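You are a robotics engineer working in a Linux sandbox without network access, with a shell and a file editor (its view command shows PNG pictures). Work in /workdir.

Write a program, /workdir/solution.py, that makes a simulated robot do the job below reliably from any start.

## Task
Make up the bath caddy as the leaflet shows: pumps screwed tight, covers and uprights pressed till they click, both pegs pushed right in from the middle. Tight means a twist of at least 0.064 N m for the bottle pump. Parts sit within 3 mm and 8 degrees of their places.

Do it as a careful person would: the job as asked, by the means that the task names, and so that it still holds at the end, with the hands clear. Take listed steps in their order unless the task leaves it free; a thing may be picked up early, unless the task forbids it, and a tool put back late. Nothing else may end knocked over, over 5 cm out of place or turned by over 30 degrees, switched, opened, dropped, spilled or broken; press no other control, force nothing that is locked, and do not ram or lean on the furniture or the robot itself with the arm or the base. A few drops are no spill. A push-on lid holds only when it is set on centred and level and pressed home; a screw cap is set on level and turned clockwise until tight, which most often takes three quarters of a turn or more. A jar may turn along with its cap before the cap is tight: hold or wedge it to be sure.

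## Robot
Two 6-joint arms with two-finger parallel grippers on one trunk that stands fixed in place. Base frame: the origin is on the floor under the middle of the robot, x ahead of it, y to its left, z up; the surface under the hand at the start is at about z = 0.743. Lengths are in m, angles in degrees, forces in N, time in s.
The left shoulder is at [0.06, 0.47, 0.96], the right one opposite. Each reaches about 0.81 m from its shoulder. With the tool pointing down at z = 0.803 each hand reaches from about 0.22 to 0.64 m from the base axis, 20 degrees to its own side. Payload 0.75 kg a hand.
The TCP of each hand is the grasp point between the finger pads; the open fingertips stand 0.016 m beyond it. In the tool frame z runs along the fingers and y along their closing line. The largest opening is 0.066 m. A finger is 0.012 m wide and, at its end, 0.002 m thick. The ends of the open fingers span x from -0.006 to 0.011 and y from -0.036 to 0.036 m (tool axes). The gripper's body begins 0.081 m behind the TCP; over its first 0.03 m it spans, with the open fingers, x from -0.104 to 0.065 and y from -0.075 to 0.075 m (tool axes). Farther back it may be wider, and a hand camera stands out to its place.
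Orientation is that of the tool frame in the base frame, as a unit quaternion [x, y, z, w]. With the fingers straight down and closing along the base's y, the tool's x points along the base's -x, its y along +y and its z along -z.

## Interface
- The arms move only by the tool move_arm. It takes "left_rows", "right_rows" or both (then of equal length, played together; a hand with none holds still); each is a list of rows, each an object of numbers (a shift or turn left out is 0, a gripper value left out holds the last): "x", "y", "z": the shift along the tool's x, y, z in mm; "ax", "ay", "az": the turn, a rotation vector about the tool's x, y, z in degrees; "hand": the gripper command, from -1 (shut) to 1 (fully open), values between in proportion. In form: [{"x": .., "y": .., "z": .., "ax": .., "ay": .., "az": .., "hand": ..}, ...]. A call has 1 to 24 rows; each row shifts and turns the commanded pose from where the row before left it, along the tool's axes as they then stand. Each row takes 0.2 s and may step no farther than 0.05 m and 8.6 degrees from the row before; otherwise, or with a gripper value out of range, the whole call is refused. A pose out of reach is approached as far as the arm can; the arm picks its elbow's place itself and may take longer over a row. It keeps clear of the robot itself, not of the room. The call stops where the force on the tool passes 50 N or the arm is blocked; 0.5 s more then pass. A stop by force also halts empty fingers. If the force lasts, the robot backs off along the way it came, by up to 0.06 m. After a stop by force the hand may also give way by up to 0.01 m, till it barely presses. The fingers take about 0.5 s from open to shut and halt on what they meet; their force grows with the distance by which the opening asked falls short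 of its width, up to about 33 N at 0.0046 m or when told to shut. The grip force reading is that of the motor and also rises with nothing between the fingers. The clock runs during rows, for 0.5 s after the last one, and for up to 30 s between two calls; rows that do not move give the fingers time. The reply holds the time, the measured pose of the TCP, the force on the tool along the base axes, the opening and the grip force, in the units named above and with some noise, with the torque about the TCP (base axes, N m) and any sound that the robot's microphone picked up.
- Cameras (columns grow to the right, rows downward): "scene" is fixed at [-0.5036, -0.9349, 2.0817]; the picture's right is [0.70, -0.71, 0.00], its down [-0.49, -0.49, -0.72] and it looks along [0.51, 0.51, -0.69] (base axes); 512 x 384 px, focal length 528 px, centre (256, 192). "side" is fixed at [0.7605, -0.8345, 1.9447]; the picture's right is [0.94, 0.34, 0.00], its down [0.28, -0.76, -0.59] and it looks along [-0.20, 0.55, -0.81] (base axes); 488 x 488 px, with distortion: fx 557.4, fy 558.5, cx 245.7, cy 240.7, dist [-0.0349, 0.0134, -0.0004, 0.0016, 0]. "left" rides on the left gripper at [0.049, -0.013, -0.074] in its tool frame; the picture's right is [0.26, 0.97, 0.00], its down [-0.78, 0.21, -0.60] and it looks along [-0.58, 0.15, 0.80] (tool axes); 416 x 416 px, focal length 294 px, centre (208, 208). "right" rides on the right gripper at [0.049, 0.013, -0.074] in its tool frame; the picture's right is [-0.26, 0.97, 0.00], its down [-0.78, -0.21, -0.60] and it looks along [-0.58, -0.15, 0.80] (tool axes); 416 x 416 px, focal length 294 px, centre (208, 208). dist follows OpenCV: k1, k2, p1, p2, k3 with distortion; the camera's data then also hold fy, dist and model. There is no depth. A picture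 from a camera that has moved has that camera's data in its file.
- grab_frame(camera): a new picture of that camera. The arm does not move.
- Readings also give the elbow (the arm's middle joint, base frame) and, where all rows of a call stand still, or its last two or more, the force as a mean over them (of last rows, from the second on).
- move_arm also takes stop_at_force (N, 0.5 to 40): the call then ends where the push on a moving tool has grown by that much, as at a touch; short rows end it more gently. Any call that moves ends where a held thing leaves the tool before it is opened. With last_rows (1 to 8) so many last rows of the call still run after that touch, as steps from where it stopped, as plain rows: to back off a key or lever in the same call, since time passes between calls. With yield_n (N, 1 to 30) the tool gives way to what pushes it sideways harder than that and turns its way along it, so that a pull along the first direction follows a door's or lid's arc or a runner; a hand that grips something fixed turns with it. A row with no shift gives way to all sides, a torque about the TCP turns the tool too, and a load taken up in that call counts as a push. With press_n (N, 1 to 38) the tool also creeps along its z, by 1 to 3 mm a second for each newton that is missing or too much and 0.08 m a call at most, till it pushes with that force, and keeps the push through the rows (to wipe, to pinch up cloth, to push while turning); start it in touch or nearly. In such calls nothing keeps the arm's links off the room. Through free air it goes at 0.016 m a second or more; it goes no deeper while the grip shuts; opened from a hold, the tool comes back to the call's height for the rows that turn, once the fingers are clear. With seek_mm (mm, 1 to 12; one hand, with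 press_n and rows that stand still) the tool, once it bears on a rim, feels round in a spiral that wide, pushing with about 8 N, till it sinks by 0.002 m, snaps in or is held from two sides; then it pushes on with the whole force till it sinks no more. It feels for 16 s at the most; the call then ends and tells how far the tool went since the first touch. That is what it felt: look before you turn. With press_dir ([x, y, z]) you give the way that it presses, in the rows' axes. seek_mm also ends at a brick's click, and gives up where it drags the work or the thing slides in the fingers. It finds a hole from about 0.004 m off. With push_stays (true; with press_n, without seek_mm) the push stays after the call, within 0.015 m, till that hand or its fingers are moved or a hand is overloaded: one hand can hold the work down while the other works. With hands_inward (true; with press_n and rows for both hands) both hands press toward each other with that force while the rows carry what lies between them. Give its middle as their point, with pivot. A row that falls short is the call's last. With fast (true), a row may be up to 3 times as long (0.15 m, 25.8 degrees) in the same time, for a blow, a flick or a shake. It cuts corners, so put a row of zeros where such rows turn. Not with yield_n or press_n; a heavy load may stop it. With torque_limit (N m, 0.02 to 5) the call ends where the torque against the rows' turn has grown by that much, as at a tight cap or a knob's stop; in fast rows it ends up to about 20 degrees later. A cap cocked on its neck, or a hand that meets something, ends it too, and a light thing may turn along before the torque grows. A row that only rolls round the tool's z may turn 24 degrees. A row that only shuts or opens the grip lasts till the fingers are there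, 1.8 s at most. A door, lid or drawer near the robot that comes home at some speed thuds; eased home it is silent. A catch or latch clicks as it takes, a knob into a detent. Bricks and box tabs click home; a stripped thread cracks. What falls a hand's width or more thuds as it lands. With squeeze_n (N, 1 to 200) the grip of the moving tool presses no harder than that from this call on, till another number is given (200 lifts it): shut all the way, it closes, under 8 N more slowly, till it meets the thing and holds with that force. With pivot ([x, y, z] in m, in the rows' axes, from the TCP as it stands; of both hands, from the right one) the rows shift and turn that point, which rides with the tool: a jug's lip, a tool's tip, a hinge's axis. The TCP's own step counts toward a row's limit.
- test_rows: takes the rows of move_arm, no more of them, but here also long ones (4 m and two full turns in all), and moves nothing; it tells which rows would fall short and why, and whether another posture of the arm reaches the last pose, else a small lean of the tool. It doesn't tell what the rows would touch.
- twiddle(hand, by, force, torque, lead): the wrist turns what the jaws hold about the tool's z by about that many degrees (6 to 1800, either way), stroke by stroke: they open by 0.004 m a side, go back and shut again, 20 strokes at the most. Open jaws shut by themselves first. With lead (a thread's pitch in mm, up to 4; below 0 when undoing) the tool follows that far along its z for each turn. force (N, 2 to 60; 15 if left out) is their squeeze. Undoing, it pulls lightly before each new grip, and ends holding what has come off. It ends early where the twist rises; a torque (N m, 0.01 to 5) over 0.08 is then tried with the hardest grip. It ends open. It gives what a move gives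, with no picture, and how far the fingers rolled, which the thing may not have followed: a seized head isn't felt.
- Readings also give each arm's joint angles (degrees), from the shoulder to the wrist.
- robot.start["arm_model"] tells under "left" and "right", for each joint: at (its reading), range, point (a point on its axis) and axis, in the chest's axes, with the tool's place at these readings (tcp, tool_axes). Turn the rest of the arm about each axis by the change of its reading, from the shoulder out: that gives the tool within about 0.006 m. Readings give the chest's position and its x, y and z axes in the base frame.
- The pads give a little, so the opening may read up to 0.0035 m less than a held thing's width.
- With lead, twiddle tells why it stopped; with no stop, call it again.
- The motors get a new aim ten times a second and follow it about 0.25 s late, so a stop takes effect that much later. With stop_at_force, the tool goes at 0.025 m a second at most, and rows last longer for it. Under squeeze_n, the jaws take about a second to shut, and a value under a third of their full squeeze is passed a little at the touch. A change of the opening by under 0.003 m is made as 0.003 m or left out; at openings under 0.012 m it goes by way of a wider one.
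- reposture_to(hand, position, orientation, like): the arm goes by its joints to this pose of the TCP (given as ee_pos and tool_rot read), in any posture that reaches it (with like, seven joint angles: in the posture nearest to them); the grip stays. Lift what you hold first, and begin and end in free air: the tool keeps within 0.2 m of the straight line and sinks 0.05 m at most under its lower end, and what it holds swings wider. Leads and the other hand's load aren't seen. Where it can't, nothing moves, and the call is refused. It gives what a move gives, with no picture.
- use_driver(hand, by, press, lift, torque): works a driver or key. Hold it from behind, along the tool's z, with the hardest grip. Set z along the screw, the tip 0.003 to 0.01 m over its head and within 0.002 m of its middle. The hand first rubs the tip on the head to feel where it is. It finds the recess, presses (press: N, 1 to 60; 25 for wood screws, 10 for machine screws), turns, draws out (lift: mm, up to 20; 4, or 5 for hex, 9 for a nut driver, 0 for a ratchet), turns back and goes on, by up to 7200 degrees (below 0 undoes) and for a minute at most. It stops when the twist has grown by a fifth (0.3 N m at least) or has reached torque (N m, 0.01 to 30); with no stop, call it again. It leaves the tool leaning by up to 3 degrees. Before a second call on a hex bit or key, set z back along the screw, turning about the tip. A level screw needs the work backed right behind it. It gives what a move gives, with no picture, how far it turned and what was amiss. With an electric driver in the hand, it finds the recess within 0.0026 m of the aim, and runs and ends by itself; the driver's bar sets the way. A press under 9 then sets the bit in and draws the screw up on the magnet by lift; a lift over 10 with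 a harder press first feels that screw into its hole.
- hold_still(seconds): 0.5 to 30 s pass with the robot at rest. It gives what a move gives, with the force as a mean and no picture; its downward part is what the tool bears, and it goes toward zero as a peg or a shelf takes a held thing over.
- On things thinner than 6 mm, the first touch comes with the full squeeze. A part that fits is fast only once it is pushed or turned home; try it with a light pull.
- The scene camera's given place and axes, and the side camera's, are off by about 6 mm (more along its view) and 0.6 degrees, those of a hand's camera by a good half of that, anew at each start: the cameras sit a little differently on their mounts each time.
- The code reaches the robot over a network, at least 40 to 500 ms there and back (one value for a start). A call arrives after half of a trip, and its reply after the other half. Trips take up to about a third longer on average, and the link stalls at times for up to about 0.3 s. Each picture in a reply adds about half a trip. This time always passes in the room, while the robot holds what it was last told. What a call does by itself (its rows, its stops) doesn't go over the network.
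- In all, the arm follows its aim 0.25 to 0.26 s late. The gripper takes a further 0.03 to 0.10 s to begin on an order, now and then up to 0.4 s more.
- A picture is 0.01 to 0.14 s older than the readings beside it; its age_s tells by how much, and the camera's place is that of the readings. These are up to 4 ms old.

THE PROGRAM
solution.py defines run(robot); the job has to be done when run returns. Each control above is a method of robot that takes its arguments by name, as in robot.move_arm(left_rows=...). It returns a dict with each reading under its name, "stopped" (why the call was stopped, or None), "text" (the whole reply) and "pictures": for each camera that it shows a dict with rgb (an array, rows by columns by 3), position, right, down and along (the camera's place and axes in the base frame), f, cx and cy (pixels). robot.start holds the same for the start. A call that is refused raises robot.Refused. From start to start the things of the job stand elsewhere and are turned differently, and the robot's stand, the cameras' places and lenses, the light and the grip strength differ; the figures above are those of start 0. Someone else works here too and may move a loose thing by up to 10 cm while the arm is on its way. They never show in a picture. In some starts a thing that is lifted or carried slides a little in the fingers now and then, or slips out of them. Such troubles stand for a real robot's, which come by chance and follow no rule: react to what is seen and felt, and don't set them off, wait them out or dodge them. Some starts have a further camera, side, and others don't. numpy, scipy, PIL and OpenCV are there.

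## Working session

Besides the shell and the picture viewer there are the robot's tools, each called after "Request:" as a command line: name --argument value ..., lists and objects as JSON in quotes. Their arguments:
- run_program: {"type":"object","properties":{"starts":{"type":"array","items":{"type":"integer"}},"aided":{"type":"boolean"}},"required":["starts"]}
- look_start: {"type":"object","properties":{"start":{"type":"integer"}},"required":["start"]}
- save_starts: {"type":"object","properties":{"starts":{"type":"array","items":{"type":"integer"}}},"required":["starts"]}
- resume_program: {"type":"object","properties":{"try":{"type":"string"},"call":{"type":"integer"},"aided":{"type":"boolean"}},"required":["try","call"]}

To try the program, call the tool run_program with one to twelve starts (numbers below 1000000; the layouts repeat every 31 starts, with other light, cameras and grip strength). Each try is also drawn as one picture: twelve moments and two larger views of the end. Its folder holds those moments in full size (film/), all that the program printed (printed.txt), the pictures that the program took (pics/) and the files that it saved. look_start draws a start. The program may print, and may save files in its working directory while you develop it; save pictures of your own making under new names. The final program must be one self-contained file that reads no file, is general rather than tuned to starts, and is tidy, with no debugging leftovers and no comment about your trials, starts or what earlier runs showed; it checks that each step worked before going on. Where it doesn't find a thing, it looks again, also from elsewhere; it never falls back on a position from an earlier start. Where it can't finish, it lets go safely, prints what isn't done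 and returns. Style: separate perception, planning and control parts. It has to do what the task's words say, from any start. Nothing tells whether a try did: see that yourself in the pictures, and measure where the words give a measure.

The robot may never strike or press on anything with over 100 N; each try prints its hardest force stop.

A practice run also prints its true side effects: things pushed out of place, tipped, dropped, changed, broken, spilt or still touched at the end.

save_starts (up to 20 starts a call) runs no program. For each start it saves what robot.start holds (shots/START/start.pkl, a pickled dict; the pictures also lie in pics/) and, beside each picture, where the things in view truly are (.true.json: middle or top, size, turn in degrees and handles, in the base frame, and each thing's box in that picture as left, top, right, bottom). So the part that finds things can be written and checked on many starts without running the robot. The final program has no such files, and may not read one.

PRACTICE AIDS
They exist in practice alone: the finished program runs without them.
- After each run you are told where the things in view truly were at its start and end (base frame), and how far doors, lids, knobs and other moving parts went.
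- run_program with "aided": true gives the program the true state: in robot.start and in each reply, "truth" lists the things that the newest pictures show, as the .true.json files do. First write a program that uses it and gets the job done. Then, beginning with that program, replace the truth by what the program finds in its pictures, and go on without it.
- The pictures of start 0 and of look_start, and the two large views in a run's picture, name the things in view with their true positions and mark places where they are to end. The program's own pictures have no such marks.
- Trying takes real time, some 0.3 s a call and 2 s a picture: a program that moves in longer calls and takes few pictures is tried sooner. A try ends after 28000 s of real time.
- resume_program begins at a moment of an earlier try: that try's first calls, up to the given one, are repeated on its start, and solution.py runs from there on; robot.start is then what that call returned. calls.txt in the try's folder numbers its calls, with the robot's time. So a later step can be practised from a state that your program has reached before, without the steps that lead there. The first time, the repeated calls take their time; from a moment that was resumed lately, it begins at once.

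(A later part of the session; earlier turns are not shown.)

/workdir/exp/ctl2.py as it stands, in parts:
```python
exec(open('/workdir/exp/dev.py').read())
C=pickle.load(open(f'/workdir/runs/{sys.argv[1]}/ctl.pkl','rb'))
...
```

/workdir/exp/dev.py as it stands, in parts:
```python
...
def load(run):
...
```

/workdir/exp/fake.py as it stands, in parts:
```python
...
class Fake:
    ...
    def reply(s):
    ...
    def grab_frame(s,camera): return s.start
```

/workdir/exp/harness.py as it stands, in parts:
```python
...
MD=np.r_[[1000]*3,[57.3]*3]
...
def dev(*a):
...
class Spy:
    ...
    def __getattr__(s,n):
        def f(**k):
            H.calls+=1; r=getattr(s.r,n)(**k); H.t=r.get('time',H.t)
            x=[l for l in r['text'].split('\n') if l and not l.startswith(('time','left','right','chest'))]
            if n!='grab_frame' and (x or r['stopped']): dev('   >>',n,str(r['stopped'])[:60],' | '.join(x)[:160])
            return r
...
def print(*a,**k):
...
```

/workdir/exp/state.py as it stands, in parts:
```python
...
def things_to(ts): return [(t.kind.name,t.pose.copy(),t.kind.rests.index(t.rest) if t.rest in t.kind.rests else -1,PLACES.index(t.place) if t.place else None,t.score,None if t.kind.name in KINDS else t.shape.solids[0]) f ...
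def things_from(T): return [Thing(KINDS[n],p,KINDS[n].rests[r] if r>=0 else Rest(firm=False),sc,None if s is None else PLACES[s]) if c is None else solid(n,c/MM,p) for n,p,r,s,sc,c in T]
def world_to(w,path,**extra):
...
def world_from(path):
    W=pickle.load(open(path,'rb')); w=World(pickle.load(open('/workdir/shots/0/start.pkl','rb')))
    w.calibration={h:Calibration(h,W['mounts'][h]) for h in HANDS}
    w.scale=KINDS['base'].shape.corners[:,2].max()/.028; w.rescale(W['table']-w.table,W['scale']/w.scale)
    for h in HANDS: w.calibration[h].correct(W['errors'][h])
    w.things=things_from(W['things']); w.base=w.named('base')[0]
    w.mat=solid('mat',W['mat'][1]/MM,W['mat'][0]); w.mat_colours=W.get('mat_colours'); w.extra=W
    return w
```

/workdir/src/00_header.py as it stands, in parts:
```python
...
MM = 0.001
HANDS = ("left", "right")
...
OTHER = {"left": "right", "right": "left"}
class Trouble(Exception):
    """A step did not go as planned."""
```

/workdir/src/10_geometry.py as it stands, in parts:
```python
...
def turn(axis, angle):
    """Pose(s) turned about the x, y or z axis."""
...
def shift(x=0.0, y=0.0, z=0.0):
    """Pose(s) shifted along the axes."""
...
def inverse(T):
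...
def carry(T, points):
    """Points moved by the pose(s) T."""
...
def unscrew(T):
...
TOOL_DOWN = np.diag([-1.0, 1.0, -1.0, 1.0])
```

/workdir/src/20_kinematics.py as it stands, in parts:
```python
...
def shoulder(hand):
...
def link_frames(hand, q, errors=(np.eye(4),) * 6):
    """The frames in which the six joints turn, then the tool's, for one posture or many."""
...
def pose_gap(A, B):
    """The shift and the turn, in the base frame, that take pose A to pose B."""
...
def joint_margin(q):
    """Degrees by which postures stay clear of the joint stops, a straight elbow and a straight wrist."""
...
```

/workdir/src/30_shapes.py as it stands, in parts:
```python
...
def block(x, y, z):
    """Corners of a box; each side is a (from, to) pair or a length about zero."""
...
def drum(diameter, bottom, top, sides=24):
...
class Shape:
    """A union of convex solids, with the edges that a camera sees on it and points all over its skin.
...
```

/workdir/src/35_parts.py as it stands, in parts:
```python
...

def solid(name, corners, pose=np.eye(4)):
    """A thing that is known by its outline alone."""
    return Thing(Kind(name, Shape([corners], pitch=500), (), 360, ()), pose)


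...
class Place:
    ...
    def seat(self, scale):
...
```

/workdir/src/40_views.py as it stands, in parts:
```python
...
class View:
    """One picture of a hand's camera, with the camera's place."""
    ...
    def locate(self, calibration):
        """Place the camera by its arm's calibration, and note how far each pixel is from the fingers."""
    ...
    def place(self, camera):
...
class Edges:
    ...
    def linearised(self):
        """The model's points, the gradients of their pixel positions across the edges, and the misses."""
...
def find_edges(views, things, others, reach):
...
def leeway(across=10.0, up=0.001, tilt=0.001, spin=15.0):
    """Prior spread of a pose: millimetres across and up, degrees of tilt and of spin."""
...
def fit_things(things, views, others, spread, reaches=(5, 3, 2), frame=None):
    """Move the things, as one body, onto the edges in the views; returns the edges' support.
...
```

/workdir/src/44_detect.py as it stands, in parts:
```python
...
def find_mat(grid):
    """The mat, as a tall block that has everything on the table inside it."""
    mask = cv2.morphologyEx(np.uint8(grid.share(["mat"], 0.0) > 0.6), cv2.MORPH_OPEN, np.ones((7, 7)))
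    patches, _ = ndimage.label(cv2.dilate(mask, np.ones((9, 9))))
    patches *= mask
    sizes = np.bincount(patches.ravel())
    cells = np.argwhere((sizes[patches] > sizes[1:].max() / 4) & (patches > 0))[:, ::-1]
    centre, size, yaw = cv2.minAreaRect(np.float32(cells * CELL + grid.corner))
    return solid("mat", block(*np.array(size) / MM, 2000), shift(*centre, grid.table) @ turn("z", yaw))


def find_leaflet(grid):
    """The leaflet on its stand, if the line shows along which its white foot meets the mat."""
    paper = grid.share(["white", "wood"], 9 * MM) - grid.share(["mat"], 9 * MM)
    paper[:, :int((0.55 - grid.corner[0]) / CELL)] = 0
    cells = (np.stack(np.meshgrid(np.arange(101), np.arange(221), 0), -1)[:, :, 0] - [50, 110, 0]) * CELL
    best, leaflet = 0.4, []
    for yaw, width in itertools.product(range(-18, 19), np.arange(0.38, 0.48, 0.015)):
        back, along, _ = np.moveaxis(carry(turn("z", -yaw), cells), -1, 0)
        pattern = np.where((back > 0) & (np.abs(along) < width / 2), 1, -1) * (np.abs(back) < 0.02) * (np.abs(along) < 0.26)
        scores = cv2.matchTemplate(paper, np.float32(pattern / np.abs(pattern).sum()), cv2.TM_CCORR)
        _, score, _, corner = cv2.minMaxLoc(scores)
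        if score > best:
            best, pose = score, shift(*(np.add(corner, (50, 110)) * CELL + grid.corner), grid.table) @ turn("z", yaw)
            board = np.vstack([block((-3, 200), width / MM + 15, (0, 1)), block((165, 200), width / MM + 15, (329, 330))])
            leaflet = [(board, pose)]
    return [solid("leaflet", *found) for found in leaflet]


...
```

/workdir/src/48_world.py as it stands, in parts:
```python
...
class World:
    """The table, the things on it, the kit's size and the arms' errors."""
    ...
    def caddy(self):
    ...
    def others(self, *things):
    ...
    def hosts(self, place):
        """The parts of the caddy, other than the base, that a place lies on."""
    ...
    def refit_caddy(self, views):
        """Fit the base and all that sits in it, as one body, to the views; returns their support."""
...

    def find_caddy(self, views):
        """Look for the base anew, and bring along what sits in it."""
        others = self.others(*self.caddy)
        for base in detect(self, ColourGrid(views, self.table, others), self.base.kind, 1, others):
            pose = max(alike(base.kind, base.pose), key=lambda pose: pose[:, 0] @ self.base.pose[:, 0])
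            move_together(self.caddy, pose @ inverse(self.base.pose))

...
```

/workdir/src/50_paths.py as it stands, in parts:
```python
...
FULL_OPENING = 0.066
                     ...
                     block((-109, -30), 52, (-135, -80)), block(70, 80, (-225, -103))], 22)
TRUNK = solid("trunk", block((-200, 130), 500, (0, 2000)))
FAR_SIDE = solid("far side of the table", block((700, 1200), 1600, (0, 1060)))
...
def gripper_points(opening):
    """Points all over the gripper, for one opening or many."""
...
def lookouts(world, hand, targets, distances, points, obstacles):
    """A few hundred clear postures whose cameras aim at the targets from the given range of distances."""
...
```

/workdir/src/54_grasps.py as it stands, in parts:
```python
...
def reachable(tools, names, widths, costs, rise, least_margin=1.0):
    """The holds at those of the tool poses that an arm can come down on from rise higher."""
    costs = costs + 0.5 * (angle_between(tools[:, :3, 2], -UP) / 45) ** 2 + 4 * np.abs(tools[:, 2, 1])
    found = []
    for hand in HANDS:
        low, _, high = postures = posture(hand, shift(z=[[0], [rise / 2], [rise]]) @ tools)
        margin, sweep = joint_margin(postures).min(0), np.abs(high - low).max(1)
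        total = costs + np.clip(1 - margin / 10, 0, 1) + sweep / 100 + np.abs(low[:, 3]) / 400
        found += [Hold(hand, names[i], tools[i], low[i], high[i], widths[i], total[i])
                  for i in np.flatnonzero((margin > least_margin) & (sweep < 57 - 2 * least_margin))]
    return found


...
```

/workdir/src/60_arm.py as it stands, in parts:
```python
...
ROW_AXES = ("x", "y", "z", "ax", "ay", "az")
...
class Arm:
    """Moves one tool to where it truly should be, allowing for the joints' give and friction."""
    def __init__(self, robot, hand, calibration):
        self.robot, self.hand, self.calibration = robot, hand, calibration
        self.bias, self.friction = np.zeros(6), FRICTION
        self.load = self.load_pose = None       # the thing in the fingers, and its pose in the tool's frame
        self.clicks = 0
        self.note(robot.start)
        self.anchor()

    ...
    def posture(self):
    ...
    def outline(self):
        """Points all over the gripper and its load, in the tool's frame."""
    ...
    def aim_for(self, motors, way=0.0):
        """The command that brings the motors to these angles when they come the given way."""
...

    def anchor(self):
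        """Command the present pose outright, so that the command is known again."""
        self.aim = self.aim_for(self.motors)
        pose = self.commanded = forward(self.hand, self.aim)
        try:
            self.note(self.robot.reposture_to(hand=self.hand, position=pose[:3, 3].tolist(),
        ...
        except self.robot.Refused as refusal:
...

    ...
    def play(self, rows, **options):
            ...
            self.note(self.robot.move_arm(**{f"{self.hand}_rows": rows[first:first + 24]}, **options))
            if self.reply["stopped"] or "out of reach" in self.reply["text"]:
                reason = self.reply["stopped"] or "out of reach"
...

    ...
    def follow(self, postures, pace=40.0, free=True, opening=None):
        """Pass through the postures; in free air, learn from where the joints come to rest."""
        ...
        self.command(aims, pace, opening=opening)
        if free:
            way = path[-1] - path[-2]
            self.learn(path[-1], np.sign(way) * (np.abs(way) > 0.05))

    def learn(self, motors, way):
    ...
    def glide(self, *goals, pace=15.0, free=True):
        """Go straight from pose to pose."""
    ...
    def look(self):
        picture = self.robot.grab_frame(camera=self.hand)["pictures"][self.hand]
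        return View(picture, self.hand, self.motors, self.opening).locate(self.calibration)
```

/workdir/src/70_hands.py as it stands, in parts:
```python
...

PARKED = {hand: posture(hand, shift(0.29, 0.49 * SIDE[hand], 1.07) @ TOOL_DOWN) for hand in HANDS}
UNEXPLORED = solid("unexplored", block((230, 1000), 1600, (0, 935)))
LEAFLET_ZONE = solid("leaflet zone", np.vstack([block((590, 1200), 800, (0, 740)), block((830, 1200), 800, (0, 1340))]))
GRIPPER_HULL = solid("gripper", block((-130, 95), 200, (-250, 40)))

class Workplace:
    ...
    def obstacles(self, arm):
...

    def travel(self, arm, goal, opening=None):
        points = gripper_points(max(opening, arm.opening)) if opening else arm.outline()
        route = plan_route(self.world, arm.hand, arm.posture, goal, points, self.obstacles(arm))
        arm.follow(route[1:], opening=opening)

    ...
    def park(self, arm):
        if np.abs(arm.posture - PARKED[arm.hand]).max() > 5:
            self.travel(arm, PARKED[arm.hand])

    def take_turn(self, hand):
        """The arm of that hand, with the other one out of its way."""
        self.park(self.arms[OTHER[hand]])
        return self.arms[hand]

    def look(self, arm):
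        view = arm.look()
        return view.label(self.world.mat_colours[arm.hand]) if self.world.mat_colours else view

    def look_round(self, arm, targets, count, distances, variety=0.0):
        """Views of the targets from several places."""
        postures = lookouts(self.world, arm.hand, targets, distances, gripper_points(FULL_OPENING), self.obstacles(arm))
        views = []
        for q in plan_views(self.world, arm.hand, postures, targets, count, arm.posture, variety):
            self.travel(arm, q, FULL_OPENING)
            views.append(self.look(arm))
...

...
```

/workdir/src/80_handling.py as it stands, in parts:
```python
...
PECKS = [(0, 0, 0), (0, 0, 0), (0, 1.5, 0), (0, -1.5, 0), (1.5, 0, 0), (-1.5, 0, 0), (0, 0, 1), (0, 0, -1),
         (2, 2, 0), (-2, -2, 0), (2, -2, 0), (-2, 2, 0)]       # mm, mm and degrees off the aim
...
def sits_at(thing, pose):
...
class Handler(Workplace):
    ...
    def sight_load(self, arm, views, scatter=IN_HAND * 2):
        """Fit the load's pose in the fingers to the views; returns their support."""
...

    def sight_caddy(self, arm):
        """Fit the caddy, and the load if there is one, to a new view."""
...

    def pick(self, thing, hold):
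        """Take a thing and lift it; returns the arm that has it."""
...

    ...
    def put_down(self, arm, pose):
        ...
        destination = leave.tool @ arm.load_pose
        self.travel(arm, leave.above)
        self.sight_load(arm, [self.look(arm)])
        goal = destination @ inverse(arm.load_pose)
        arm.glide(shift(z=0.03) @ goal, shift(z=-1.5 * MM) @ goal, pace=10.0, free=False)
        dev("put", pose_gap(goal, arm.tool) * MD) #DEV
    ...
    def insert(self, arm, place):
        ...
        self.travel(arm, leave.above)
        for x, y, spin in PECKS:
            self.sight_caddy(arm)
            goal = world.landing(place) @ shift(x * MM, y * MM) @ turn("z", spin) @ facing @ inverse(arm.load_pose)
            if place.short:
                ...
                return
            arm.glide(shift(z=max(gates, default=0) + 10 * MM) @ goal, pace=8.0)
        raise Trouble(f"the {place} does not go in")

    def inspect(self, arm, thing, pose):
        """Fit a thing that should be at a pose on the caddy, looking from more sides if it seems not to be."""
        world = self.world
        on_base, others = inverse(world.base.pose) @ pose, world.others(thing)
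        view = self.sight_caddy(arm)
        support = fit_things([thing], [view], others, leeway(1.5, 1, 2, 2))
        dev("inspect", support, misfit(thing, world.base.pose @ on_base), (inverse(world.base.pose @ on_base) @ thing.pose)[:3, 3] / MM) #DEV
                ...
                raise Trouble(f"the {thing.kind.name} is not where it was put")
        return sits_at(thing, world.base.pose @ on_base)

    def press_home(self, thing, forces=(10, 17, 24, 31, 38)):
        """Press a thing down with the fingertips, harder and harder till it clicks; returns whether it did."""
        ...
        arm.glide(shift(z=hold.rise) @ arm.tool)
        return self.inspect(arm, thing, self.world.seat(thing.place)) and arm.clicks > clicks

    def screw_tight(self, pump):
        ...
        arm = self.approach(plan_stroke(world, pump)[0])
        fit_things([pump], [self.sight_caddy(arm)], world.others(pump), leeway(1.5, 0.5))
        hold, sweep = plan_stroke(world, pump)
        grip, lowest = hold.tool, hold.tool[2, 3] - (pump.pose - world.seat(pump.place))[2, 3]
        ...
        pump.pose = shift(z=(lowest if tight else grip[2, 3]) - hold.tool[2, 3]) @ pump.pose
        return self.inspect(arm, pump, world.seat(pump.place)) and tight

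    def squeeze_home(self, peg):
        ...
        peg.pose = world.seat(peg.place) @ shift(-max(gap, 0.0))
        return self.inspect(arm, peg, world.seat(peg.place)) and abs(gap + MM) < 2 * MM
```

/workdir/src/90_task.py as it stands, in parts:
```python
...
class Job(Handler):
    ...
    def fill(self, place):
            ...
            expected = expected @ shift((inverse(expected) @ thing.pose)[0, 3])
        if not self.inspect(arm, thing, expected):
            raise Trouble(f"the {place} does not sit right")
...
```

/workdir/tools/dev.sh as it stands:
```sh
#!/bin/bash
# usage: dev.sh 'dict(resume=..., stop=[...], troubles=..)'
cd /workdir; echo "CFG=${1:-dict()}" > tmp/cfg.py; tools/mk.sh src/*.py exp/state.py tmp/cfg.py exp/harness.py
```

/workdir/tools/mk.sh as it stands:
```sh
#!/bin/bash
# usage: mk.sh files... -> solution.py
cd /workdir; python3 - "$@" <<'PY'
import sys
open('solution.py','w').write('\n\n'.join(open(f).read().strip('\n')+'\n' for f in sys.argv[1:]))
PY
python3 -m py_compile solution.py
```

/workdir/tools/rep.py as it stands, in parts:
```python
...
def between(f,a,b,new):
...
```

View /workdir/tmp/m.png

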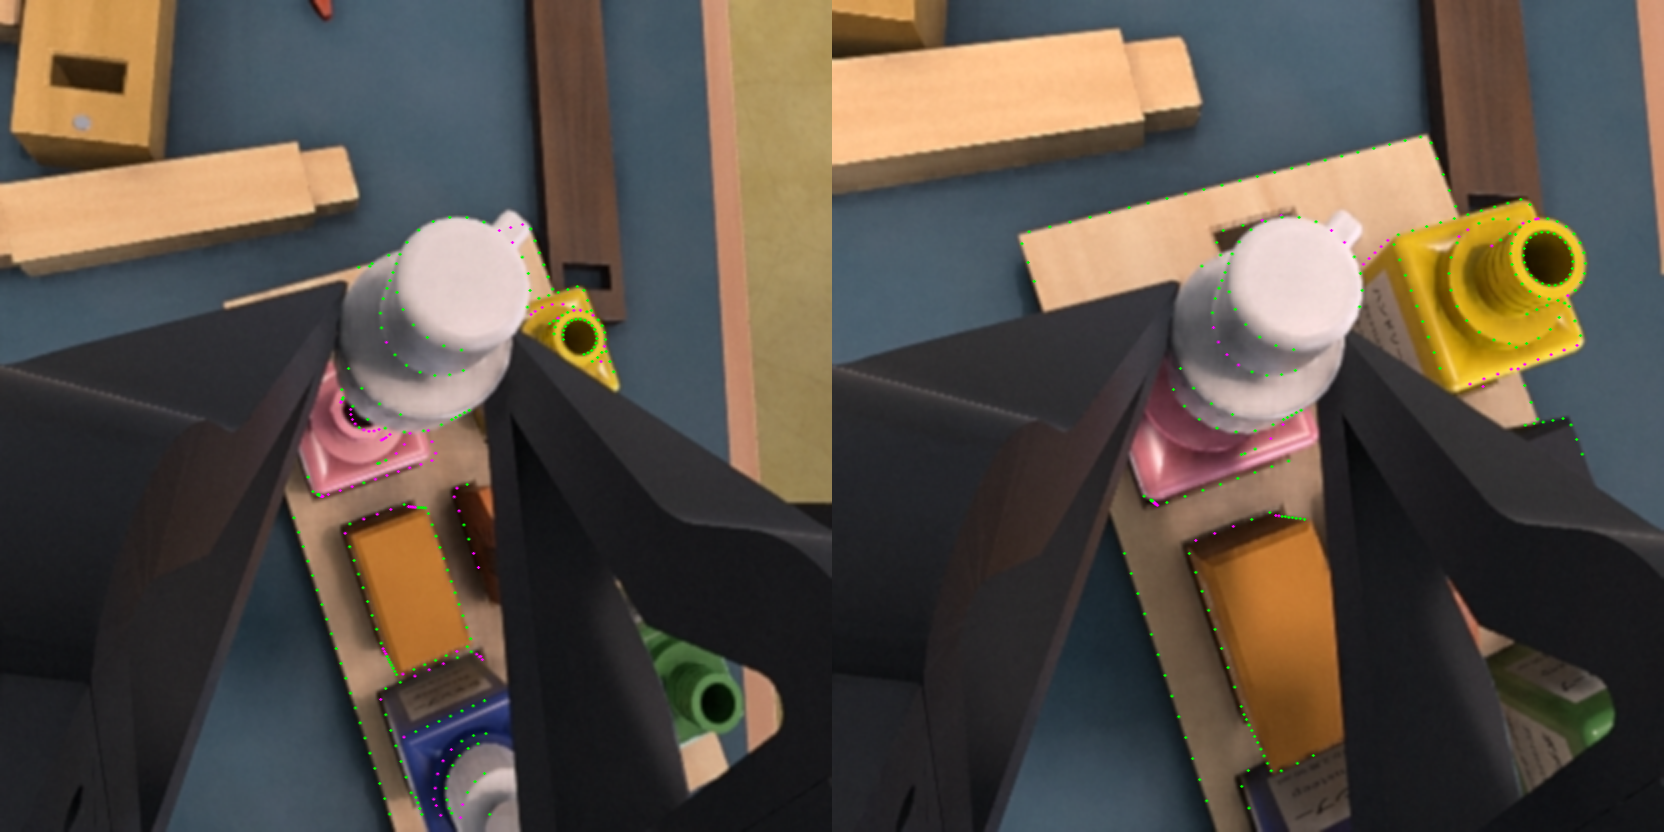

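```bash
cd /workdir && tools/ed <<'E'
f='src/60_arm.py'
rep(f,'''    def anchor(self):
        """Command the present pose outright, so that the command is known again."""
        self.aim = self.aim_for(self.motors)
''','''    def anchor(self, aim=None):
        """Command a posture outright, by default the present one: rows let the command drift, and stops lose it."""
        self.aim, self.adrift = self.aim_for(self.motors) if aim is None else aim, 0
''','''            if self.reply["stopped"] or''','''            self.adrift += 1
            if self.reply["stopped"] or''','''        if free:
            way''','''        if free:
            if self.adrift > 5:
                self.anchor(self.aim)
            way''')
f='src/48_world.py'
rep(f,'''    def find_caddy(''','''    def shows_caddy(self, view):
        return sum(edges.count for edges in find_edges([view], self.caddy, self.things, 2)) > 60

    def refit_seated(self, thing, views):
        """Fit a seated part, with what is fastened on top of it, within the play that its seat leaves."""
        stack = [thing] + [part for part in self.caddy[1:] if part.place.host == "bottle" and thing in self.hosts(part.place)]
        play = leeway(0.3, tilt=1, spin=1) if thing.kind.name == "upright" else leeway(1, spin=2)
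        fit_things(stack, views, self.others(*stack), play, (7, 4, 2), thing.pose)

    def find_caddy(''')
rep('src/54_grasps.py','''4 * np.abs(tools[:, 2, 1])
''','''4 * np.abs(tools[:, 2, 1])
    costs = costs + np.clip(-tools[:, 2, 0], 0, 1)          # the camera sees little from the lower side
''')
f='src/70_hands.py'
rep(f,'''        postures = lookouts(self.world, arm.hand, targets, distances, gripper_points(FULL_OPENING), self.obstacles(arm))
''','''        points, opening = (arm.outline(), None) if arm.load else (gripper_points(FULL_OPENING), FULL_OPENING)
        postures = lookouts(self.world, arm.hand, targets, distances, points, self.obstacles(arm))
''','self.travel(arm, q, FULL_OPENING)','self.travel(arm, q, opening)')
f='src/80_handling.py'
between(f,'    def sight_caddy(','    def pick(','''    def sight_caddy(self, arm, hosts=(), may_roam=True):
        """Fit the caddy, some of its parts and the load to a new view, from elsewhere if none shows it from here."""
        world, view, here = self.world, self.look(arm), arm.posture
        if arm.load:
            self.sight_load(arm, [view])
        roam = not world.shows_caddy(view)
        if roam and not may_roam:
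            return view
        if roam:
            view, = self.look_round(arm, np.vstack([thing.corners for thing in (world.base, *hosts)]), 1, (0.2, 0.3))
        before = world.base.pose #DEV
        support = world.refit_caddy([view])
        dev("caddy", support, pose_gap(before, world.base.pose) * MD, "roam" * roam) #DEV
        if support < 0.35:
            world.doubts.append(world.base.middle)
            raise Trouble("the caddy is not where it was")
        for host in hosts:
            before = host.middle #DEV
            world.refit_seated(host, [view])
            dev("host", (host.middle - before) / MM) #DEV
        if roam:
            self.travel(arm, here)
        return view

''')
rep(f,'''        for x, y, spin in PECKS:
            self.sight_caddy(arm)
''','''        for count, (x, y, spin) in enumerate(PECKS):
            self.sight_caddy(arm, world.hosts(place), may_roam=not count)
''','''        view = self.sight_caddy(arm)
        support = fit_things([thing], [view], others''','''        views = [self.sight_caddy(arm)]
        support = fit_things([thing], views, others''','''        return sits_at(thing, world.base.pose @ on_base)

    def press''','''        if not sits_at(thing, world.base.pose @ on_base):
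            return False
        thing.pose = world.base.pose @ on_base
        world.refit_seated(thing, views)
        return True

    def press''')
rep('exp/harness.py',"dev('   >>',n,str(r['stopped'])[:60],' | '.join(x)[:160])","dev('   >>',' | '.join(x).replace('; the commanded pose is now the measured one','')[:200])")
E
tools/dev.sh 'dict(resume="/workdir/runs/024_start0/cp509.pkl", troubles=6)'; sed -n 505,511p runs/024_start0/calls.txt
```

```text
505 1059.4 s move_arm
506 1060.3 s reposture_to
507 1061.6 s move_arm
508 1063.9 s move_arm
509 1064.1 s grab_frame
510 1071.8 s move_arm
511 1073.2 s move_arm
```

Request:
resume_program --try "024_start0" --call 509

```text
start 0: the program ran to its end; ended at 1494 s after 213 calls; force stops 0; side effects: none; picture: runs/025_start0/film.png
truly, at the start (base frame, m): caddy base middle [0.416, -0.022, 0.758], turned -1.0 degrees; blue refill bottle middle [0.529, 0.121, 0.789], turned 22.0 degrees; pink refill bottle middle [0.634, 0.449, 0.789], turned 38.0 degrees; green refill bottle middle [0.523, 0.343, 0.789], turned -38.0 degrees; yellow refill bottle middle [0.566, 0.236, 0.789], turned 127.0 degrees; orange wrapped soap middle [0.685, -0.436, 0.774], turned 140.0 degrees; black wrapped soap middle [0.407, -0.526, 0.774], turned 5.0 degrees; wooden bath token middle [0.594, -0.382, 0.783], turned -86.0 degrees; caddy handle middle [0.356, -0.286, 0.75], turned -84.0 degrees; locking peg middle [0.525, -0.429, 0.752], turned 65.0 degrees; locking peg middle [0.5, -0.319, 0.752], turned 123.0 degrees; bottle pump middle [0.524, 0.458, 0.757], turned -26.0 degrees; clear pump cover middle [0.393, 0.147, 0.77], turned -110.0 degrees; bottle pump middle [0.416, 0.298, 0.757], turned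 -171.0 degrees; clear pump cover middle [0.311, 0.194, 0.763], turned 74.0 degrees; bottle pump middle [0.454, 0.224, 0.8], turned -86.0 degrees
truly, at the end (base frame, m): caddy base middle [0.396, -0.04, 0.758], turned 114.0 degrees; blue refill bottle middle [0.407, 0.034, 0.795], turned 24.0 degrees; pink refill bottle middle [0.458, -0.084, 0.795], turned -66.0 degrees; green refill bottle middle [0.334, 0.003, 0.795], turned -66.0 degrees; yellow refill bottle middle [0.385, -0.115, 0.795], turned 23.0 degrees; orange wrapped soap middle [0.432, -0.024, 0.781], turned 114.0 degrees; black wrapped soap middle [0.359, -0.057, 0.781], turned -66.0 degrees; wooden bath token middle [0.396, -0.04, 0.786], turned 114.0 degrees; caddy handle middle [0.356, -0.286, 0.75], turned -84.0 degrees; locking peg middle [0.525, -0.429, 0.752], turned 65.0 degrees; locking peg middle [0.5, -0.319, 0.752], turned 123.0 degrees; bottle pump middle [0.407, 0.034, 0.816], turned 127.0 degrees; clear pump cover middle [0.407, 0.034, 0.846], turned 1.0 degrees; bottle pump middle [0.385, -0.115, 0.816], turned 161.0 degrees; clear pump cover middle [0.458, -0.084, 0.846], turned 72.0 degrees; bottle pump middle [0.458, -0.084, 0.816], turned 84.0 degrees
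done 14 of 20; troubles 7 cpu 24
```

```bash
cd /workdir && cut -c1-150 runs/025_start0/log.txt | grep -v ' load ' | sed -n 3,150p
```

```text
511 1066s ===== front right pump cpu 3 real 319
511 1066s MOVE pump left 38 via cost 6.29 13.6 at [419.2 300.6 755.1] tilt 30.0 q [-35 24 130 80 22 -33]
514 1076s sight pump 0.52 [7.1 3.8]
514 1076s TROUBLE things have moved at the pump
515 1078s MOVE pump left 35 final cost 4.73 9.11 at [412.3 298.7 754.9] tilt 34.1 q [-12 24 137 -112 22 -7]
518 1088s sight pump 0.61 [3.4 2]
520 1091s down [1.1 0.6 -0.2 -0.2 0.2 0.5] op 32.2 31.8
521 1093s shut [1.1 0.2 -0.7 -0.1 -0 0.1] op 26.0 26.8
528 1108s caddy 0.67 [-0.4 0.6 0.2 0.1 -0.3 0.1] roam
528 1108s host [-0.2 -0.1 0]
532 1117s over [0 0.2 0.3 0.1 -0 -0.2]
533 1120s gate 69.1 [-0.8 0.4 61.1 -0.1 0.2 0.1]
536 1126s over [0.1 -0.3 0.7 -0 0.3 0.3]
537 1128s gate 8.25 [1.4 -2.3 7.7 -1 -0 0.6]
540 1131s caddy 0.83 [0 -0.8 -0.1 0.2 0.1 -0.2] 
540 1131s host [0 -0.1 0]
541 1134s over [-0.1 0.6 -0.9 0.1 0 -0.1]
542 1136s gate 8.25 [-0.2 -1.4 1.4 -0.3 0.2 -0.2]
543 1138s bottom [-0.3 -1.6 -0.1 -0.6 0.1 0]
550 1148s caddy 0.68 [0.4 1.6 0.9 -0.2 -0.1 0.1] roam
551 1152s inspect 0.73 [3.3 1.2] [2.3 -3.3 -1.3]
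560 1166s inspect more 0.90 [1.7 0.2] [-1 -1.1 -0.5]
564 1179s caddy 0.72 [0.6 -0.2 -0.8 0.1 -0.1 -0.1] 
567 1186s grip [0.3 -0.6 -1.2 -0.1 0 0.2] 24.9
569 1198s stroke 319.0 319.0 False False [0.6 0.2 -1.4] 24.9
573 1206s grip [-0.8 -0.1 -1 -0.2 0.1 -0.1] 25.5
575 1221s    >> stopped in row 17 (right hand): the torque grew by the amount asked
576 1222s stroke 305.6 624.6 True False [-0.3 0.7 -3.3] 25.2
580 1230s grip [-0.8 -0.1 -1.6 0.1 0.1 0.1] 24.9
581 1231s    >> stopped in row 4 (right hand): the torque grew by the amount asked
582 1232s stroke 4.07 628.6 True True [-0.5 -0.5 -1] 24.9
585 1236s caddy 0.73 [-0 0 0.2 0.2 0.1 -0.1] 
585 1236s inspect 0.83 [1.5 0.4] [-1.1 -1.3 -0]
585 1236s ===== back left cover cpu 10 real 462
585 1236s MOVE cover left 0 final cost 0.07 0.18 at [398.3 148.5 767.8] tilt 0.00 q [-43 37 89 0 54 -30]
589 1249s sight cover 0.89 [0.4 0]
590 1252s down [3.7 -3 -0 -0.1 -0 0.1] op 65.8 63.4
593 1258s shut [2.5 -2.2 1.4 -0.4 -0.3 -0.2] op 38.6 39.4
598 1266s caddy 0.77 [-0.7 0 -0.6 -0.2 -0.3 -0.1] 
598 1266s host [-0.1 0.1 -0]
600 1270s over [-0.6 -0 0.2 0 0.1 -0.1]
601 1272s gate 44.4 [0.2 -0.9 35.1 -0.2 -0.1 0.1]
605 1280s over [1.2 1.5 -1.1 -0.1 0 0.4]
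606 1282s gate 22.7 [0.3 0.5 12.3 -0.2 -0.1 -0.1]
607 1284s bottom [0.7 -0.7 0.5 -0.4 -0.3 0.1]
612 1290s caddy 0.80 [0.6 -0.3 0.5 -0.1 0 0.1] 
612 1290s inspect 0.89 [0.8 0.5] [0.4 0.2 -0.7]
614 1292s caddy 0.78 [-0.3 0.3 -0.1 0.1 0.1 -0.1] 
617 1299s    >> heard: snap
617 1299s press 10 [-0.7 -0 -0.1 -0.1 0.1 -0.1] [0.4 -1.1 13.8]
621 1304s caddy 0.83 [0.1 -0.2 -0.3 0.1 -0.1 -0.2] 
621 1304s inspect 0.87 [0.4 0.5] [0.5 0 -0.2]
621 1304s ===== back right cover cpu 12 real 516
621 1304s MOVE cover left 9 final cost 0.48 2.49 at [315.4 194.3 761.8] tilt 30.0 q [-29 26 125 -57 36 -54]
623 1308s sight cover 0.91 [1.3 0.3]
624 1311s down [0.3 1.5 -1.6 0.2 0.2 0.3] op 63.3 63.4
627 1318s shut [-2.2 2.2 -1.8 0.2 0.3 0.3] op 38.1 39.4
635 1332s caddy 0.80 [-0.2 0.1 1.1 -0.1 0.2 0.1] roam
635 1332s host [1.5 -0.5 0]
640 1342s over [0.5 0.6 -1 0.1 0.1 0.3]
641 1344s gate 44.4 [0.8 0.1 37.2 -0.1 -0.2 0.1]
643 1347s over [0.3 0.6 -0.6 0 0.1 0.2]
644 1349s gate 22.7 [0.7 0.9 13.6 0.3 0.1 0.2]
645 1351s bottom [0.4 -1.6 4.5 -0.6 0 0]
652 1361s caddy 0.78 [-0 0.3 -0.1 -0.2 -0.1 0.2] roam
653 1364s inspect 0.56 [1.4 1.1] [1.1 -0.2 1.2]
656 1374s caddy 0.70 [0.5 -1 -0.4 0.5 0.2 0] 
660 1382s    >> heard: snap
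660 1382s press 10 [1.1 -1 -1 0.1 -0.2 -0.2] [-6.3 -5.7 10.1]
663 1385s caddy 0.67 [-0.4 0.3 0 -0 0.1 0.1] 
663 1385s inspect 0.84 [0.8 0.4] [0.9 -0.1 -0.3]
663 1385s ===== front left cover cpu 15 real 580
663 1385s MOVE cover left 11 final cost 0.16 3.06 at [299.2 321.4 761.8] tilt 15.0 q [-29 24 121 -4 49 -9]
666 1394s sight cover 0.91 [1.2 0.1]
667 1396s down [1.4 -0.5 -0.8 0.1 -0.3 0.2] op 66.1 63.4
668 1400s shut [0.1 -1.1 -1.1 -0.2 0 -0] op 38.9 39.4
673 1409s caddy 0.73 [-1.1 -2.7 0.8 -0.2 -0.1 1.6] 
673 1409s host [0 0 0]
674 1411s over [-0.1 -0.1 -0.7 0 -0.1 0]
675 1413s gate 44.4 [2 -1 37.1 -0.3 -0.3 0.3]
676 1415s over [0.4 -0 0.8 -0.4 0 0.3]
677 1418s gate 22.7 [2.9 -2.5 19.8 -1 -0.2 0.3]
680 1421s caddy 0.57 [0.6 2 -0.2 0.2 0.2 -1.4] 
680 1421s host [0.2 -0.2 0]
682 1425s over [0.1 -0.1 -1.7 0.3 -0 -0.1]
683 1427s gate 22.7 [-0.3 -1.6 18.5 -0.4 -0 -0.3]
684 1429s bottom [0.5 -1.8 -0.8 -0.5 -0.2 -0.2]
691 1438s caddy 0.73 [-0.7 0.8 -0.4 -0.2 -0.3 -0.6] roam
692 1442s inspect 0.71 [2.5 0.6] [2.6 0.1 0.2]
695 1451s caddy 0.83 [1.2 0.3 0.1 -0.3 -0 -0.2] 
699 1459s    >> heard: snap
699 1459s press 10 [-0.6 -0.5 -0.2 -0.2 0 0.1] [3.6 -3.7 15.1]
703 1464s caddy 0.85 [-0.2 -0.2 -0.2 0.2 0 0.1] 
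703 1464s inspect 0.86 [0.5 0.3] [-0 0.5 -0.3]
703 1464s ===== front right cover cpu 17 real 651
703 1464s MOVE cover left 7 final cost 0.84 2.92 at [309.8 429.8 761.8] tilt 45.0 q [-48 26 147 76 46 9]
706 1472s sight cover 0.91 [0.7 0.1]
708 1475s TROUBLE the left arm was stopped (out of reach)
708 1475s MOVE cover left 7 final cost 1.54 3.62 at [309.4 429.6 762.4] tilt 45.0 q [-48 26 148 75 46 9]
710 1476s sight cover 0.91 [0.5 0]
712 1479s TROUBLE the left arm was stopped (out of reach)
712 1479s MOVE cover left 33 final cost 1.44 4.25 at [309.3 429.9 762.8] tilt 45.0 q [-49 25 148 74 47 10]
714 1482s TROUBLE the left arm was stopped (out of reach)
714 1482s MOVE cover left 7 final cost 2.24 4.32 at [309.3 429.9 762.8] tilt 45.0 q [-48 26 148 75 46 9]
716 1485s sight cover 0.91 [0.3 0]
718 1487s TROUBLE the left arm was stopped (out of reach)
718 1487s MOVE cover left 33 final cost 2.14 4.94 at [309.1 429.9 763] tilt 45.0 q [-49 25 148 74 47 10]
720 1491s TROUBLE the left arm was stopped (out of reach)
720 1491s MOVE cover left 7 final cost 2.94 5.02 at [309.1 429.9 763] tilt 45.0 q [-48 25 148 75 46 9]
722 1494s TROUBLE the left arm was stopped (out of reach)
```

```bash
cd /workdir && cat > exp/e8.py <<'E'
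def run(robot):
    import pickle,time
    w=World(robot.start); h='left'; rng=np.random.default_rng(1); LOG=[]
    a=Arm(robot,h,w.calibration[h]); b=Arm(robot,'right',w.calibration['right']); b.follow([PARKED['right']]); a.anchor()
    t0=time.time()
    while len(LOG)<500 and time.time()-t0<240:
        T=shift(rng.uniform(.18,.42),rng.uniform(-.1,.65),rng.choice([.76,.78,.83,.9]))@turn('z',rng.uniform(-110,110))@turn('y',-rng.uniform(0,70))@TOOL_DOWN@turn('z',rng.choice([0,180]))
        q=posture(h,T)
        if joint_margin(q)<1: continue
        s=unscrew(inverse(a.commanded)@T)
        try: r=robot.test_rows(left_rows=[dict(zip(ROW_AXES,np.r_[s[:3]*1000,np.degrees(s[3:])].tolist()))])['text']
        except robot.Refused as e: r='REF '+str(e)
        LOG.append((T,q,r))
    pickle.dump(LOG,open('e8.pkl','wb'))
E
tools/mk.sh src/[0-7]*.py exp/e8.py
```

```text
(no output)
```

Request:
run_program --starts '[0]'

```text
start 0: the program ran to its end; ended at 94 s after 504 calls; force stops 0; side effects: none; picture: runs/026_start0/film.png
truly, at the start (base frame, m): caddy base middle [0.416, -0.022, 0.758], turned -1.0 degrees; blue refill bottle middle [0.529, 0.121, 0.789], turned 22.0 degrees; pink refill bottle middle [0.634, 0.449, 0.789], turned 38.0 degrees; green refill bottle middle [0.523, 0.343, 0.789], turned -38.0 degrees; yellow refill bottle middle [0.566, 0.236, 0.789], turned 127.0 degrees; orange wrapped soap middle [0.685, -0.436, 0.774], turned 140.0 degrees; black wrapped soap middle [0.407, -0.526, 0.774], turned 5.0 degrees; wooden bath token middle [0.594, -0.382, 0.783], turned -86.0 degrees; caddy handle middle [0.356, -0.286, 0.75], turned -84.0 degrees; locking peg middle [0.525, -0.429, 0.752], turned 65.0 degrees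; locking peg middle [0.5, -0.319, 0.752], turned 123.0 degrees; bottle pump middle [0.524, 0.458, 0.757], turned -26.0 degrees; clear pump cover middle [0.393, 0.147, 0.77], turned -110.0 degrees; bottle pump middle [0.416, 0.298, 0.757], turned -171.0 degrees; clear pump cover middle [0.311, 0.194, 0.763], turned 74.0 degrees; bottle pump middle [0.454, 0.224, 0.8], turned -86.0 degrees
truly, at the end (base frame, m): caddy base middle [0.416, -0.022, 0.758], turned -1.0 degrees; blue refill bottle middle [0.529, 0.121, 0.789], turned 22.0 degrees; pink refill bottle middle [0.634, 0.449, 0.789], turned 38.0 degrees; green refill bottle middle [0.523, 0.343, 0.789], turned -38.0 degrees; yellow refill bottle middle [0.566, 0.236, 0.789], turned 127.0 degrees; orange wrapped soap middle [0.685, -0.436, 0.774], turned 140.0 degrees; black wrapped soap middle [0.407, -0.526, 0.774], turned 5.0 degrees; wooden bath token middle [0.594, -0.382, 0.783], turned -86.0 degrees; caddy handle middle [0.356, -0.286, 0.75], turned -84.0 degrees; locking peg middle [0.525, -0.429, 0.752], turned 65.0 degrees; locking peg middle [0.5, -0.319, 0.752], turned 123.0 degrees; bottle pump middle [0.524, 0.458, 0.757], turned -26.0 degrees; clear pump cover middle [0.393, 0.147, 0.77], turned -110.0 degrees; bottle pump middle [0.416, 0.298, 0.757], turned -171.0 degrees; clear pump cover middle [0.311, 0.194, 0.763], turned 74.0 degrees; bottle pump middle [0.454, 0.224, 0.8], turned -86.0 degrees
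```

View /workdir/start0/pics/000_scene.png

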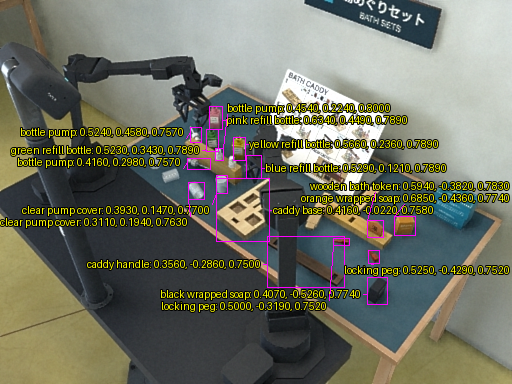

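```bash
cd /workdir && export OMP_NUM_THREADS=1 && python3 - <<'E'
exec(open('/workdir/exp/dev.py').read())
exec(open('/workdir/src/50_paths.py').read())
import re
L=pickle.load(open('runs/026_start0/e8.pkl','rb'))
C=Counter(re.sub(r'[-\d.]+','#',' | '.join(l for l in r.split('\n') if not l.startswith(('time','left_','right_','chest')))) for T,q,r in L)
for k,v in C.most_common(12): print(v,k[:330])
E
```

```text
360 every row is in reach
47 left hand would fall short: row # (row #: the arm would meet the robot's body; short by # m and # degrees; no clear posture reaches the last pose from here)
37 left hand would fall short: row # (row #: the arm would meet the robot's body; short by # m and # degrees; no clear posture reaches the last pose from here; it does with the tool turned by [#, #, #] degrees about the base axes)
33 left hand would fall short: row # (row #: joint # at its end (# is at the shoulder); short by # m and # degrees; another posture of the arm reaches the last pose)
11 left hand would fall short: row # (row #: joint # at its end (# is at the shoulder); short by # m and # degrees; no clear posture reaches the last pose from here)
6 left hand would fall short: row # (row #: joint # at its end (# is at the shoulder); short by # m and # degrees; no clear posture reaches the last pose from here; it does with the tool turned by [#, #, #] degrees about the base axes)
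3 left hand would fall short: row # (row #: the arm can't take that pose from this posture; short by # m and # degrees; no clear posture reaches the last pose from here; it does with the tool turned by [#, #, #] degrees about the base axes)
2 left hand would fall short: row # (row #: the arm would meet the robot's body; short by # m and # degrees; another posture of the arm reaches the last pose)
1 left hand would fall short: row # (row #: the arm can't take that pose from this posture; short by # m and # degrees; another posture of the arm reaches the last pose)
```

```bash
cd /workdir && export OMP_NUM_THREADS=1 && python3 - <<'E'
exec(open('/workdir/exp/dev.py').read())
exec(open('/workdir/src/50_paths.py').read())
L=pickle.load(open('runs/026_start0/e8.pkl','rb'))
D=[(T,q,'body' in r and 'no clear' in r) for T,q,r in L if 'every row' in r or ('body' in r and 'no clear' in r)]
y=np.array([d[2] for d in D]); Q=np.array([d[1] for d in D]); F=link_frames('left',Q)
P=carry(F[-1],gripper_points(0.066)); A=np.linspace(F[2][...,:3,3],F[3][...,:3,3],12,axis=-2)
def sd(P,X,Y,Z):
    d=np.stack([P[...,0]-X,np.abs(P[...,1])-Y,P[...,2]-Z],-1); return np.linalg.norm(np.maximum(d,0),axis=-1)+np.minimum(d.max(-1),0)
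def cyl(P,r,top):
    d=np.stack([np.hypot(P[...,0]-.06,P[...,1]-.47)-r,P[...,2]-top],-1); return np.linalg.norm(np.maximum(d,0),axis=-1)+np.minimum(d.max(-1),0)
res=[]
for X in np.arange(.10,.26,.01):
  for Z in np.arange(.8,.92,.01):
    for Y in (.58,.62,.7):
      g=np.minimum(sd(P,X,Y,Z).min(1),sd(A,X,Y,Z).min(1)-.03)
      for r in (0,.07,.09,.11):
        gg=np.minimum(g,np.minimum(cyl(P[:,::3],r,1.0).min(1),cyl(A,r,1.0).min(1)-.03))
        res.append((((gg<0)!=y).sum(),((gg>=0)&y).sum(),X,Y,Z,r))
res.sort(); print(np.array(res[:8])); print(np.array(sorted(r for r in res if r[1]==0)[:5]))
for T,q,r in L:
    if 'every row' not in r and 'body' not in r and 'no clear' in r: print(q.round(), r[r.index('(row'):][8:40])
E
```

```text
[[ 7.    2.    0.17  0.62  0.83  0.09]
 [ 8.    1.    0.17  0.62  0.84  0.09]
 [ 9.    2.    0.17  0.7   0.83  0.09]
 [ 9.    5.    0.16  0.62  0.84  0.09]
 [11.    1.    0.17  0.7   0.84  0.09]
 [11.    4.    0.17  0.58  0.84  0.09]
 [11.    5.    0.17  0.62  0.84  0.07]
 [11.    6.    0.17  0.58  0.83  0.09]]
[[16.    0.    0.18  0.62  0.83  0.09]
 [18.    0.    0.18  0.7   0.83  0.09]
 [20.    0.    0.17  0.62  0.85  0.09]
 [21.    0.    0.18  0.62  0.84  0.09]
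 [24.    0.    0.17  0.7   0.85  0.09]]
[-80.  17. 158. 112.  39.   7.] joint 6 at its end (1 is at the 
[-79.  42. 100.  88.  38.  53.] joint 6 at its end (1 is at the 
[-61.  10. 157.  95.  26.  28.] joint 6 at its end (1 is at the 
[-68.  30. 141. 147.  41.   6.] joint 4 at its end (1 is at the 
[-82.  46.  81.  25.  40. 117.] joint 6 at its end (1 is at the 
[-72.   3. 141.  34.  19. 121.] joint 6 at its end (1 is at the 
[-70.  40. 133. 133.  57.   6.] joint 4 at its end (1 is at the 
[-77.  47. 105.  94.  56.  32.] joint 6 at its end (1 is at the 
[-75.  43. 105. 125.  36.  30.] the arm can't take that pose fro
[-82.  31. 131. 105.  39.  24.] joint 6 at its end (1 is at the 
[-43.   1. 157.   1.  21. 146.] joint 6 at its end (1 is at the 
[-71.   1. 163. 122.  61.  14.] joint 4 at its end (1 is at the 
[-70.  29. 143. 145.  49.   5.] joint 4 at its end (1 is at the 
[  67.   40.  153. -106.   70. -166.] the arm can't take that pose fro
[-77.  41.  96. 109.  35.  47.] the arm can't take that pose fro
[-83.  21. 141.  88.  26.  36.] joint 6 at its end (1 is at the 
[-65.  28. 150. 130.  44.   3.] joint 6 at its end (1 is at the 
[-95.   7. 161.  83.  51.  15.] joint 6 at its end (1 is at the 
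[-70.  21. 129.  65.  22.  73.] joint 6 at its end (1 is at the 
[-72.  29. 119. 104.  39.  39.] joint 6 at its end (1 is at the 
```

```bash
cd /workdir && grep -n 'solid(' src/*.py | cut -c1-170 && tools/ed <<'E'
rep('src/35_parts.py','def solid(name, corners, pose=np.eye(4)):','def solid(name, *solids, pose=np.eye(4)):','Shape([corners], pitch=500)','Shape(solids, pitch=500)')
rep('src/44_detect.py','2000), shift(*centre','2000), pose=shift(*centre','return [solid("leaflet", *found) for found in leaflet]','return [solid("leaflet", board, pose=pose) for board, pose in leaflet]')
rep('exp/state.py','solid(n,c/MM,p)','solid(n,c/MM,pose=p)',"/MM,W['mat'][0])","/MM,pose=W['mat'][0])")
rep('src/50_paths.py','TRUNK = solid("trunk", block((-200, 130), 500, (0, 2000)))','''TRUNK = solid("trunk", block((-200, 170), 1240, (0, 835)), block((-200, 80), 400, (0, 2000)),
              *(drum(170, -160, 40, 8) + shoulder(hand) / MM for hand in HANDS))''')
rep('src/48_world.py','''    def shows_caddy(self, view):
        return sum(edges.count for edges in find_edges([view], self.caddy, self.things, 2)) > 60
''','''    def shows(self, view, place):
        """Whether a view takes in enough of the caddy round a place."""
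        spot = self.seat(place)[:2, 3]
        found = find_edges([view], self.caddy, self.caddy + self.fixtures, 2)
        return sum(np.sum(np.linalg.norm(edges.linearised()[0][:, :2] - spot, axis=1) < 0.06) for edges in found) > 30
''')
rep('src/60_arm.py','''        picture = self.robot.grab_frame(camera=self.hand)["pictures"][self.hand]
        return View(picture, self.hand, self.motors, self.opening).locate(self.calibration)
''','''        self.picture = self.robot.grab_frame(camera=self.hand)["pictures"][self.hand]
        return self.view_from(self.motors)

    def view_from(self, motors):
        """The last picture as if taken in some posture, which tells what would be in sight there."""
        return View(self.picture, self.hand, motors, self.opening).locate(self.calibration)
''','''        self.clicks = 0
''','''        self.clicks, self.picture = 0, None
''')
f='src/70_hands.py'
rep(f,'''for hand in HANDS}

    def obstacles''','''for hand in HANDS}
        self.working = None

    def obstacles''','''        self.park(self.arms[OTHER[hand]])
''','''        self.park(self.arms[OTHER[hand]])
        if self.working != hand:
            self.working = hand
            self.arms[hand].anchor()
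''','distances, variety=0.0):','distances, variety=0.0, near=None):','count, arm.posture, variety)','count, arm.posture if near is None else near, variety)')
f='src/80_handling.py'
between(f,'    def sight_caddy(','    def pick(','''    def sight_caddy(self, view, place):
        """Fit the caddy, and the parts that a place lies on, to a view."""
        world = self.world
        before = world.base.pose #DEV
        support = world.refit_caddy([view])
        dev("caddy", support, pose_gap(before, world.base.pose) * MD) #DEV
        if support < 0.35:
            world.doubts.append(world.base.middle)
            raise Trouble("the caddy is not where it was")
        for host in world.hosts(place):
            before = host.middle #DEV
            world.refit_seated(host, [view])
            dev("host", (host.middle - before) / MM) #DEV

    def sight_place(self, arm, place, q):
        """Look at a place from posture q, or from near it if the place is out of sight there."""
        if self.world.shows(arm.view_from(q), place):
            self.travel(arm, q)
            view = self.look(arm)
        else:
            dev("roam") #DEV
            around = carry(self.world.seat(place), block(0.07, 0.07, (0, 0.05)))
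            view, = self.look_round(arm, around, 1, (0.16, 0.28), near=q)
        self.sight_caddy(view, place)
        return view

''')
rep(f,'''        self.travel(arm, leave.above)
        for count, (x, y, spin) in enumerate(PECKS):
            self.sight_caddy(arm, world.hosts(place), may_roam=not count)
''','''        self.sight_load(arm, [self.sight_place(arm, place, leave.above)])
        self.travel(arm, leave.above)
        for x, y, spin in PECKS:
''','''            arm.glide(shift(z=max(gates, default=0) + 10 * MM) @ goal, pace=8.0)
''','''            arm.glide(shift(z=max(gates, default=0) + 10 * MM) @ goal, pace=8.0)
            view = self.look(arm)
            self.sight_load(arm, [view])
            if world.shows(view, place):
                self.sight_caddy(view, place)
''','def inspect(self, arm, thing, pose):','def inspect(self, arm, thing, place, pose):','views = [self.sight_caddy(arm)]','views = [self.sight_place(arm, place, arm.posture)]',
'''        self.sight_caddy(arm)
        goal, clicks''','''        self.sight_caddy(self.look(arm), thing.place)
        goal, clicks''','self.inspect(arm, thing, self.world.seat(thing.place))','self.inspect(arm, thing, thing.place, self.world.seat(thing.place))',
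'''        fit_things([pump], [self.sight_caddy(arm)], world.others(pump), leeway(1.5, 0.5))
''','''        view = self.look(arm)
        self.sight_caddy(view, pump.place)
        fit_things([pump], [view], world.others(pump), leeway(1.5, 0.5))
''','self.inspect(arm, pump, world','self.inspect(arm, pump, pump.place, world','''        self.sight_caddy(arm)
        goal = peg''','''        self.sight_caddy(self.look(arm), peg.place)
        goal = peg''','self.inspect(arm, peg, world','self.inspect(arm, peg, peg.place, world')
rep('src/90_task.py','self.inspect(arm, thing, expected)','self.inspect(arm, thing, place, expected)')
rep('src/70_hands.py','''    def travel(self, arm, goal, opening=None):
''','''    def travel(self, arm, goal, opening=None):
        if not opening and np.abs(arm.posture - goal).max() < 3:
            return
''','''        if np.abs(arm.posture - PARKED[arm.hand]).max() > 5:
            self.travel(arm, PARKED[arm.hand])
''','''        self.travel(arm, PARKED[arm.hand])
''')
E
tools/dev.sh 'dict(resume="/workdir/runs/025_start0/cp703.pkl", troubles=5)'
```

```text
src/35_parts.py:67:def solid(name, corners, pose=np.eye(4)):
src/44_detect.py:55:    return solid("mat", block(*np.array(size) / MM, 2000), shift(*centre, grid.table) @ turn("z", yaw))
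src/44_detect.py:73:    return [solid("leaflet", *found) for found in leaflet]
src/50_paths.py:9:TRUNK = solid("trunk", block((-200, 130), 500, (0, 2000)))
src/50_paths.py:10:FAR_SIDE = solid("far side of the table", block((700, 1200), 1600, (0, 1060)))
src/54_grasps.py:227:    room = solid("room", np.vstack([points, points * [1, 1, 0]]) / MM)
src/70_hands.py:6:UNEXPLORED = solid("unexplored", block((230, 1000), 1600, (0, 935)))
src/70_hands.py:7:LEAFLET_ZONE = solid("leaflet zone", np.vstack([block((590, 1200), 800, (0, 740)), block((830, 1200), 800, (0, 1340))]))
src/70_hands.py:8:GRIPPER_HULL = solid("gripper", block((-130, 95), 200, (-250, 40)))
```

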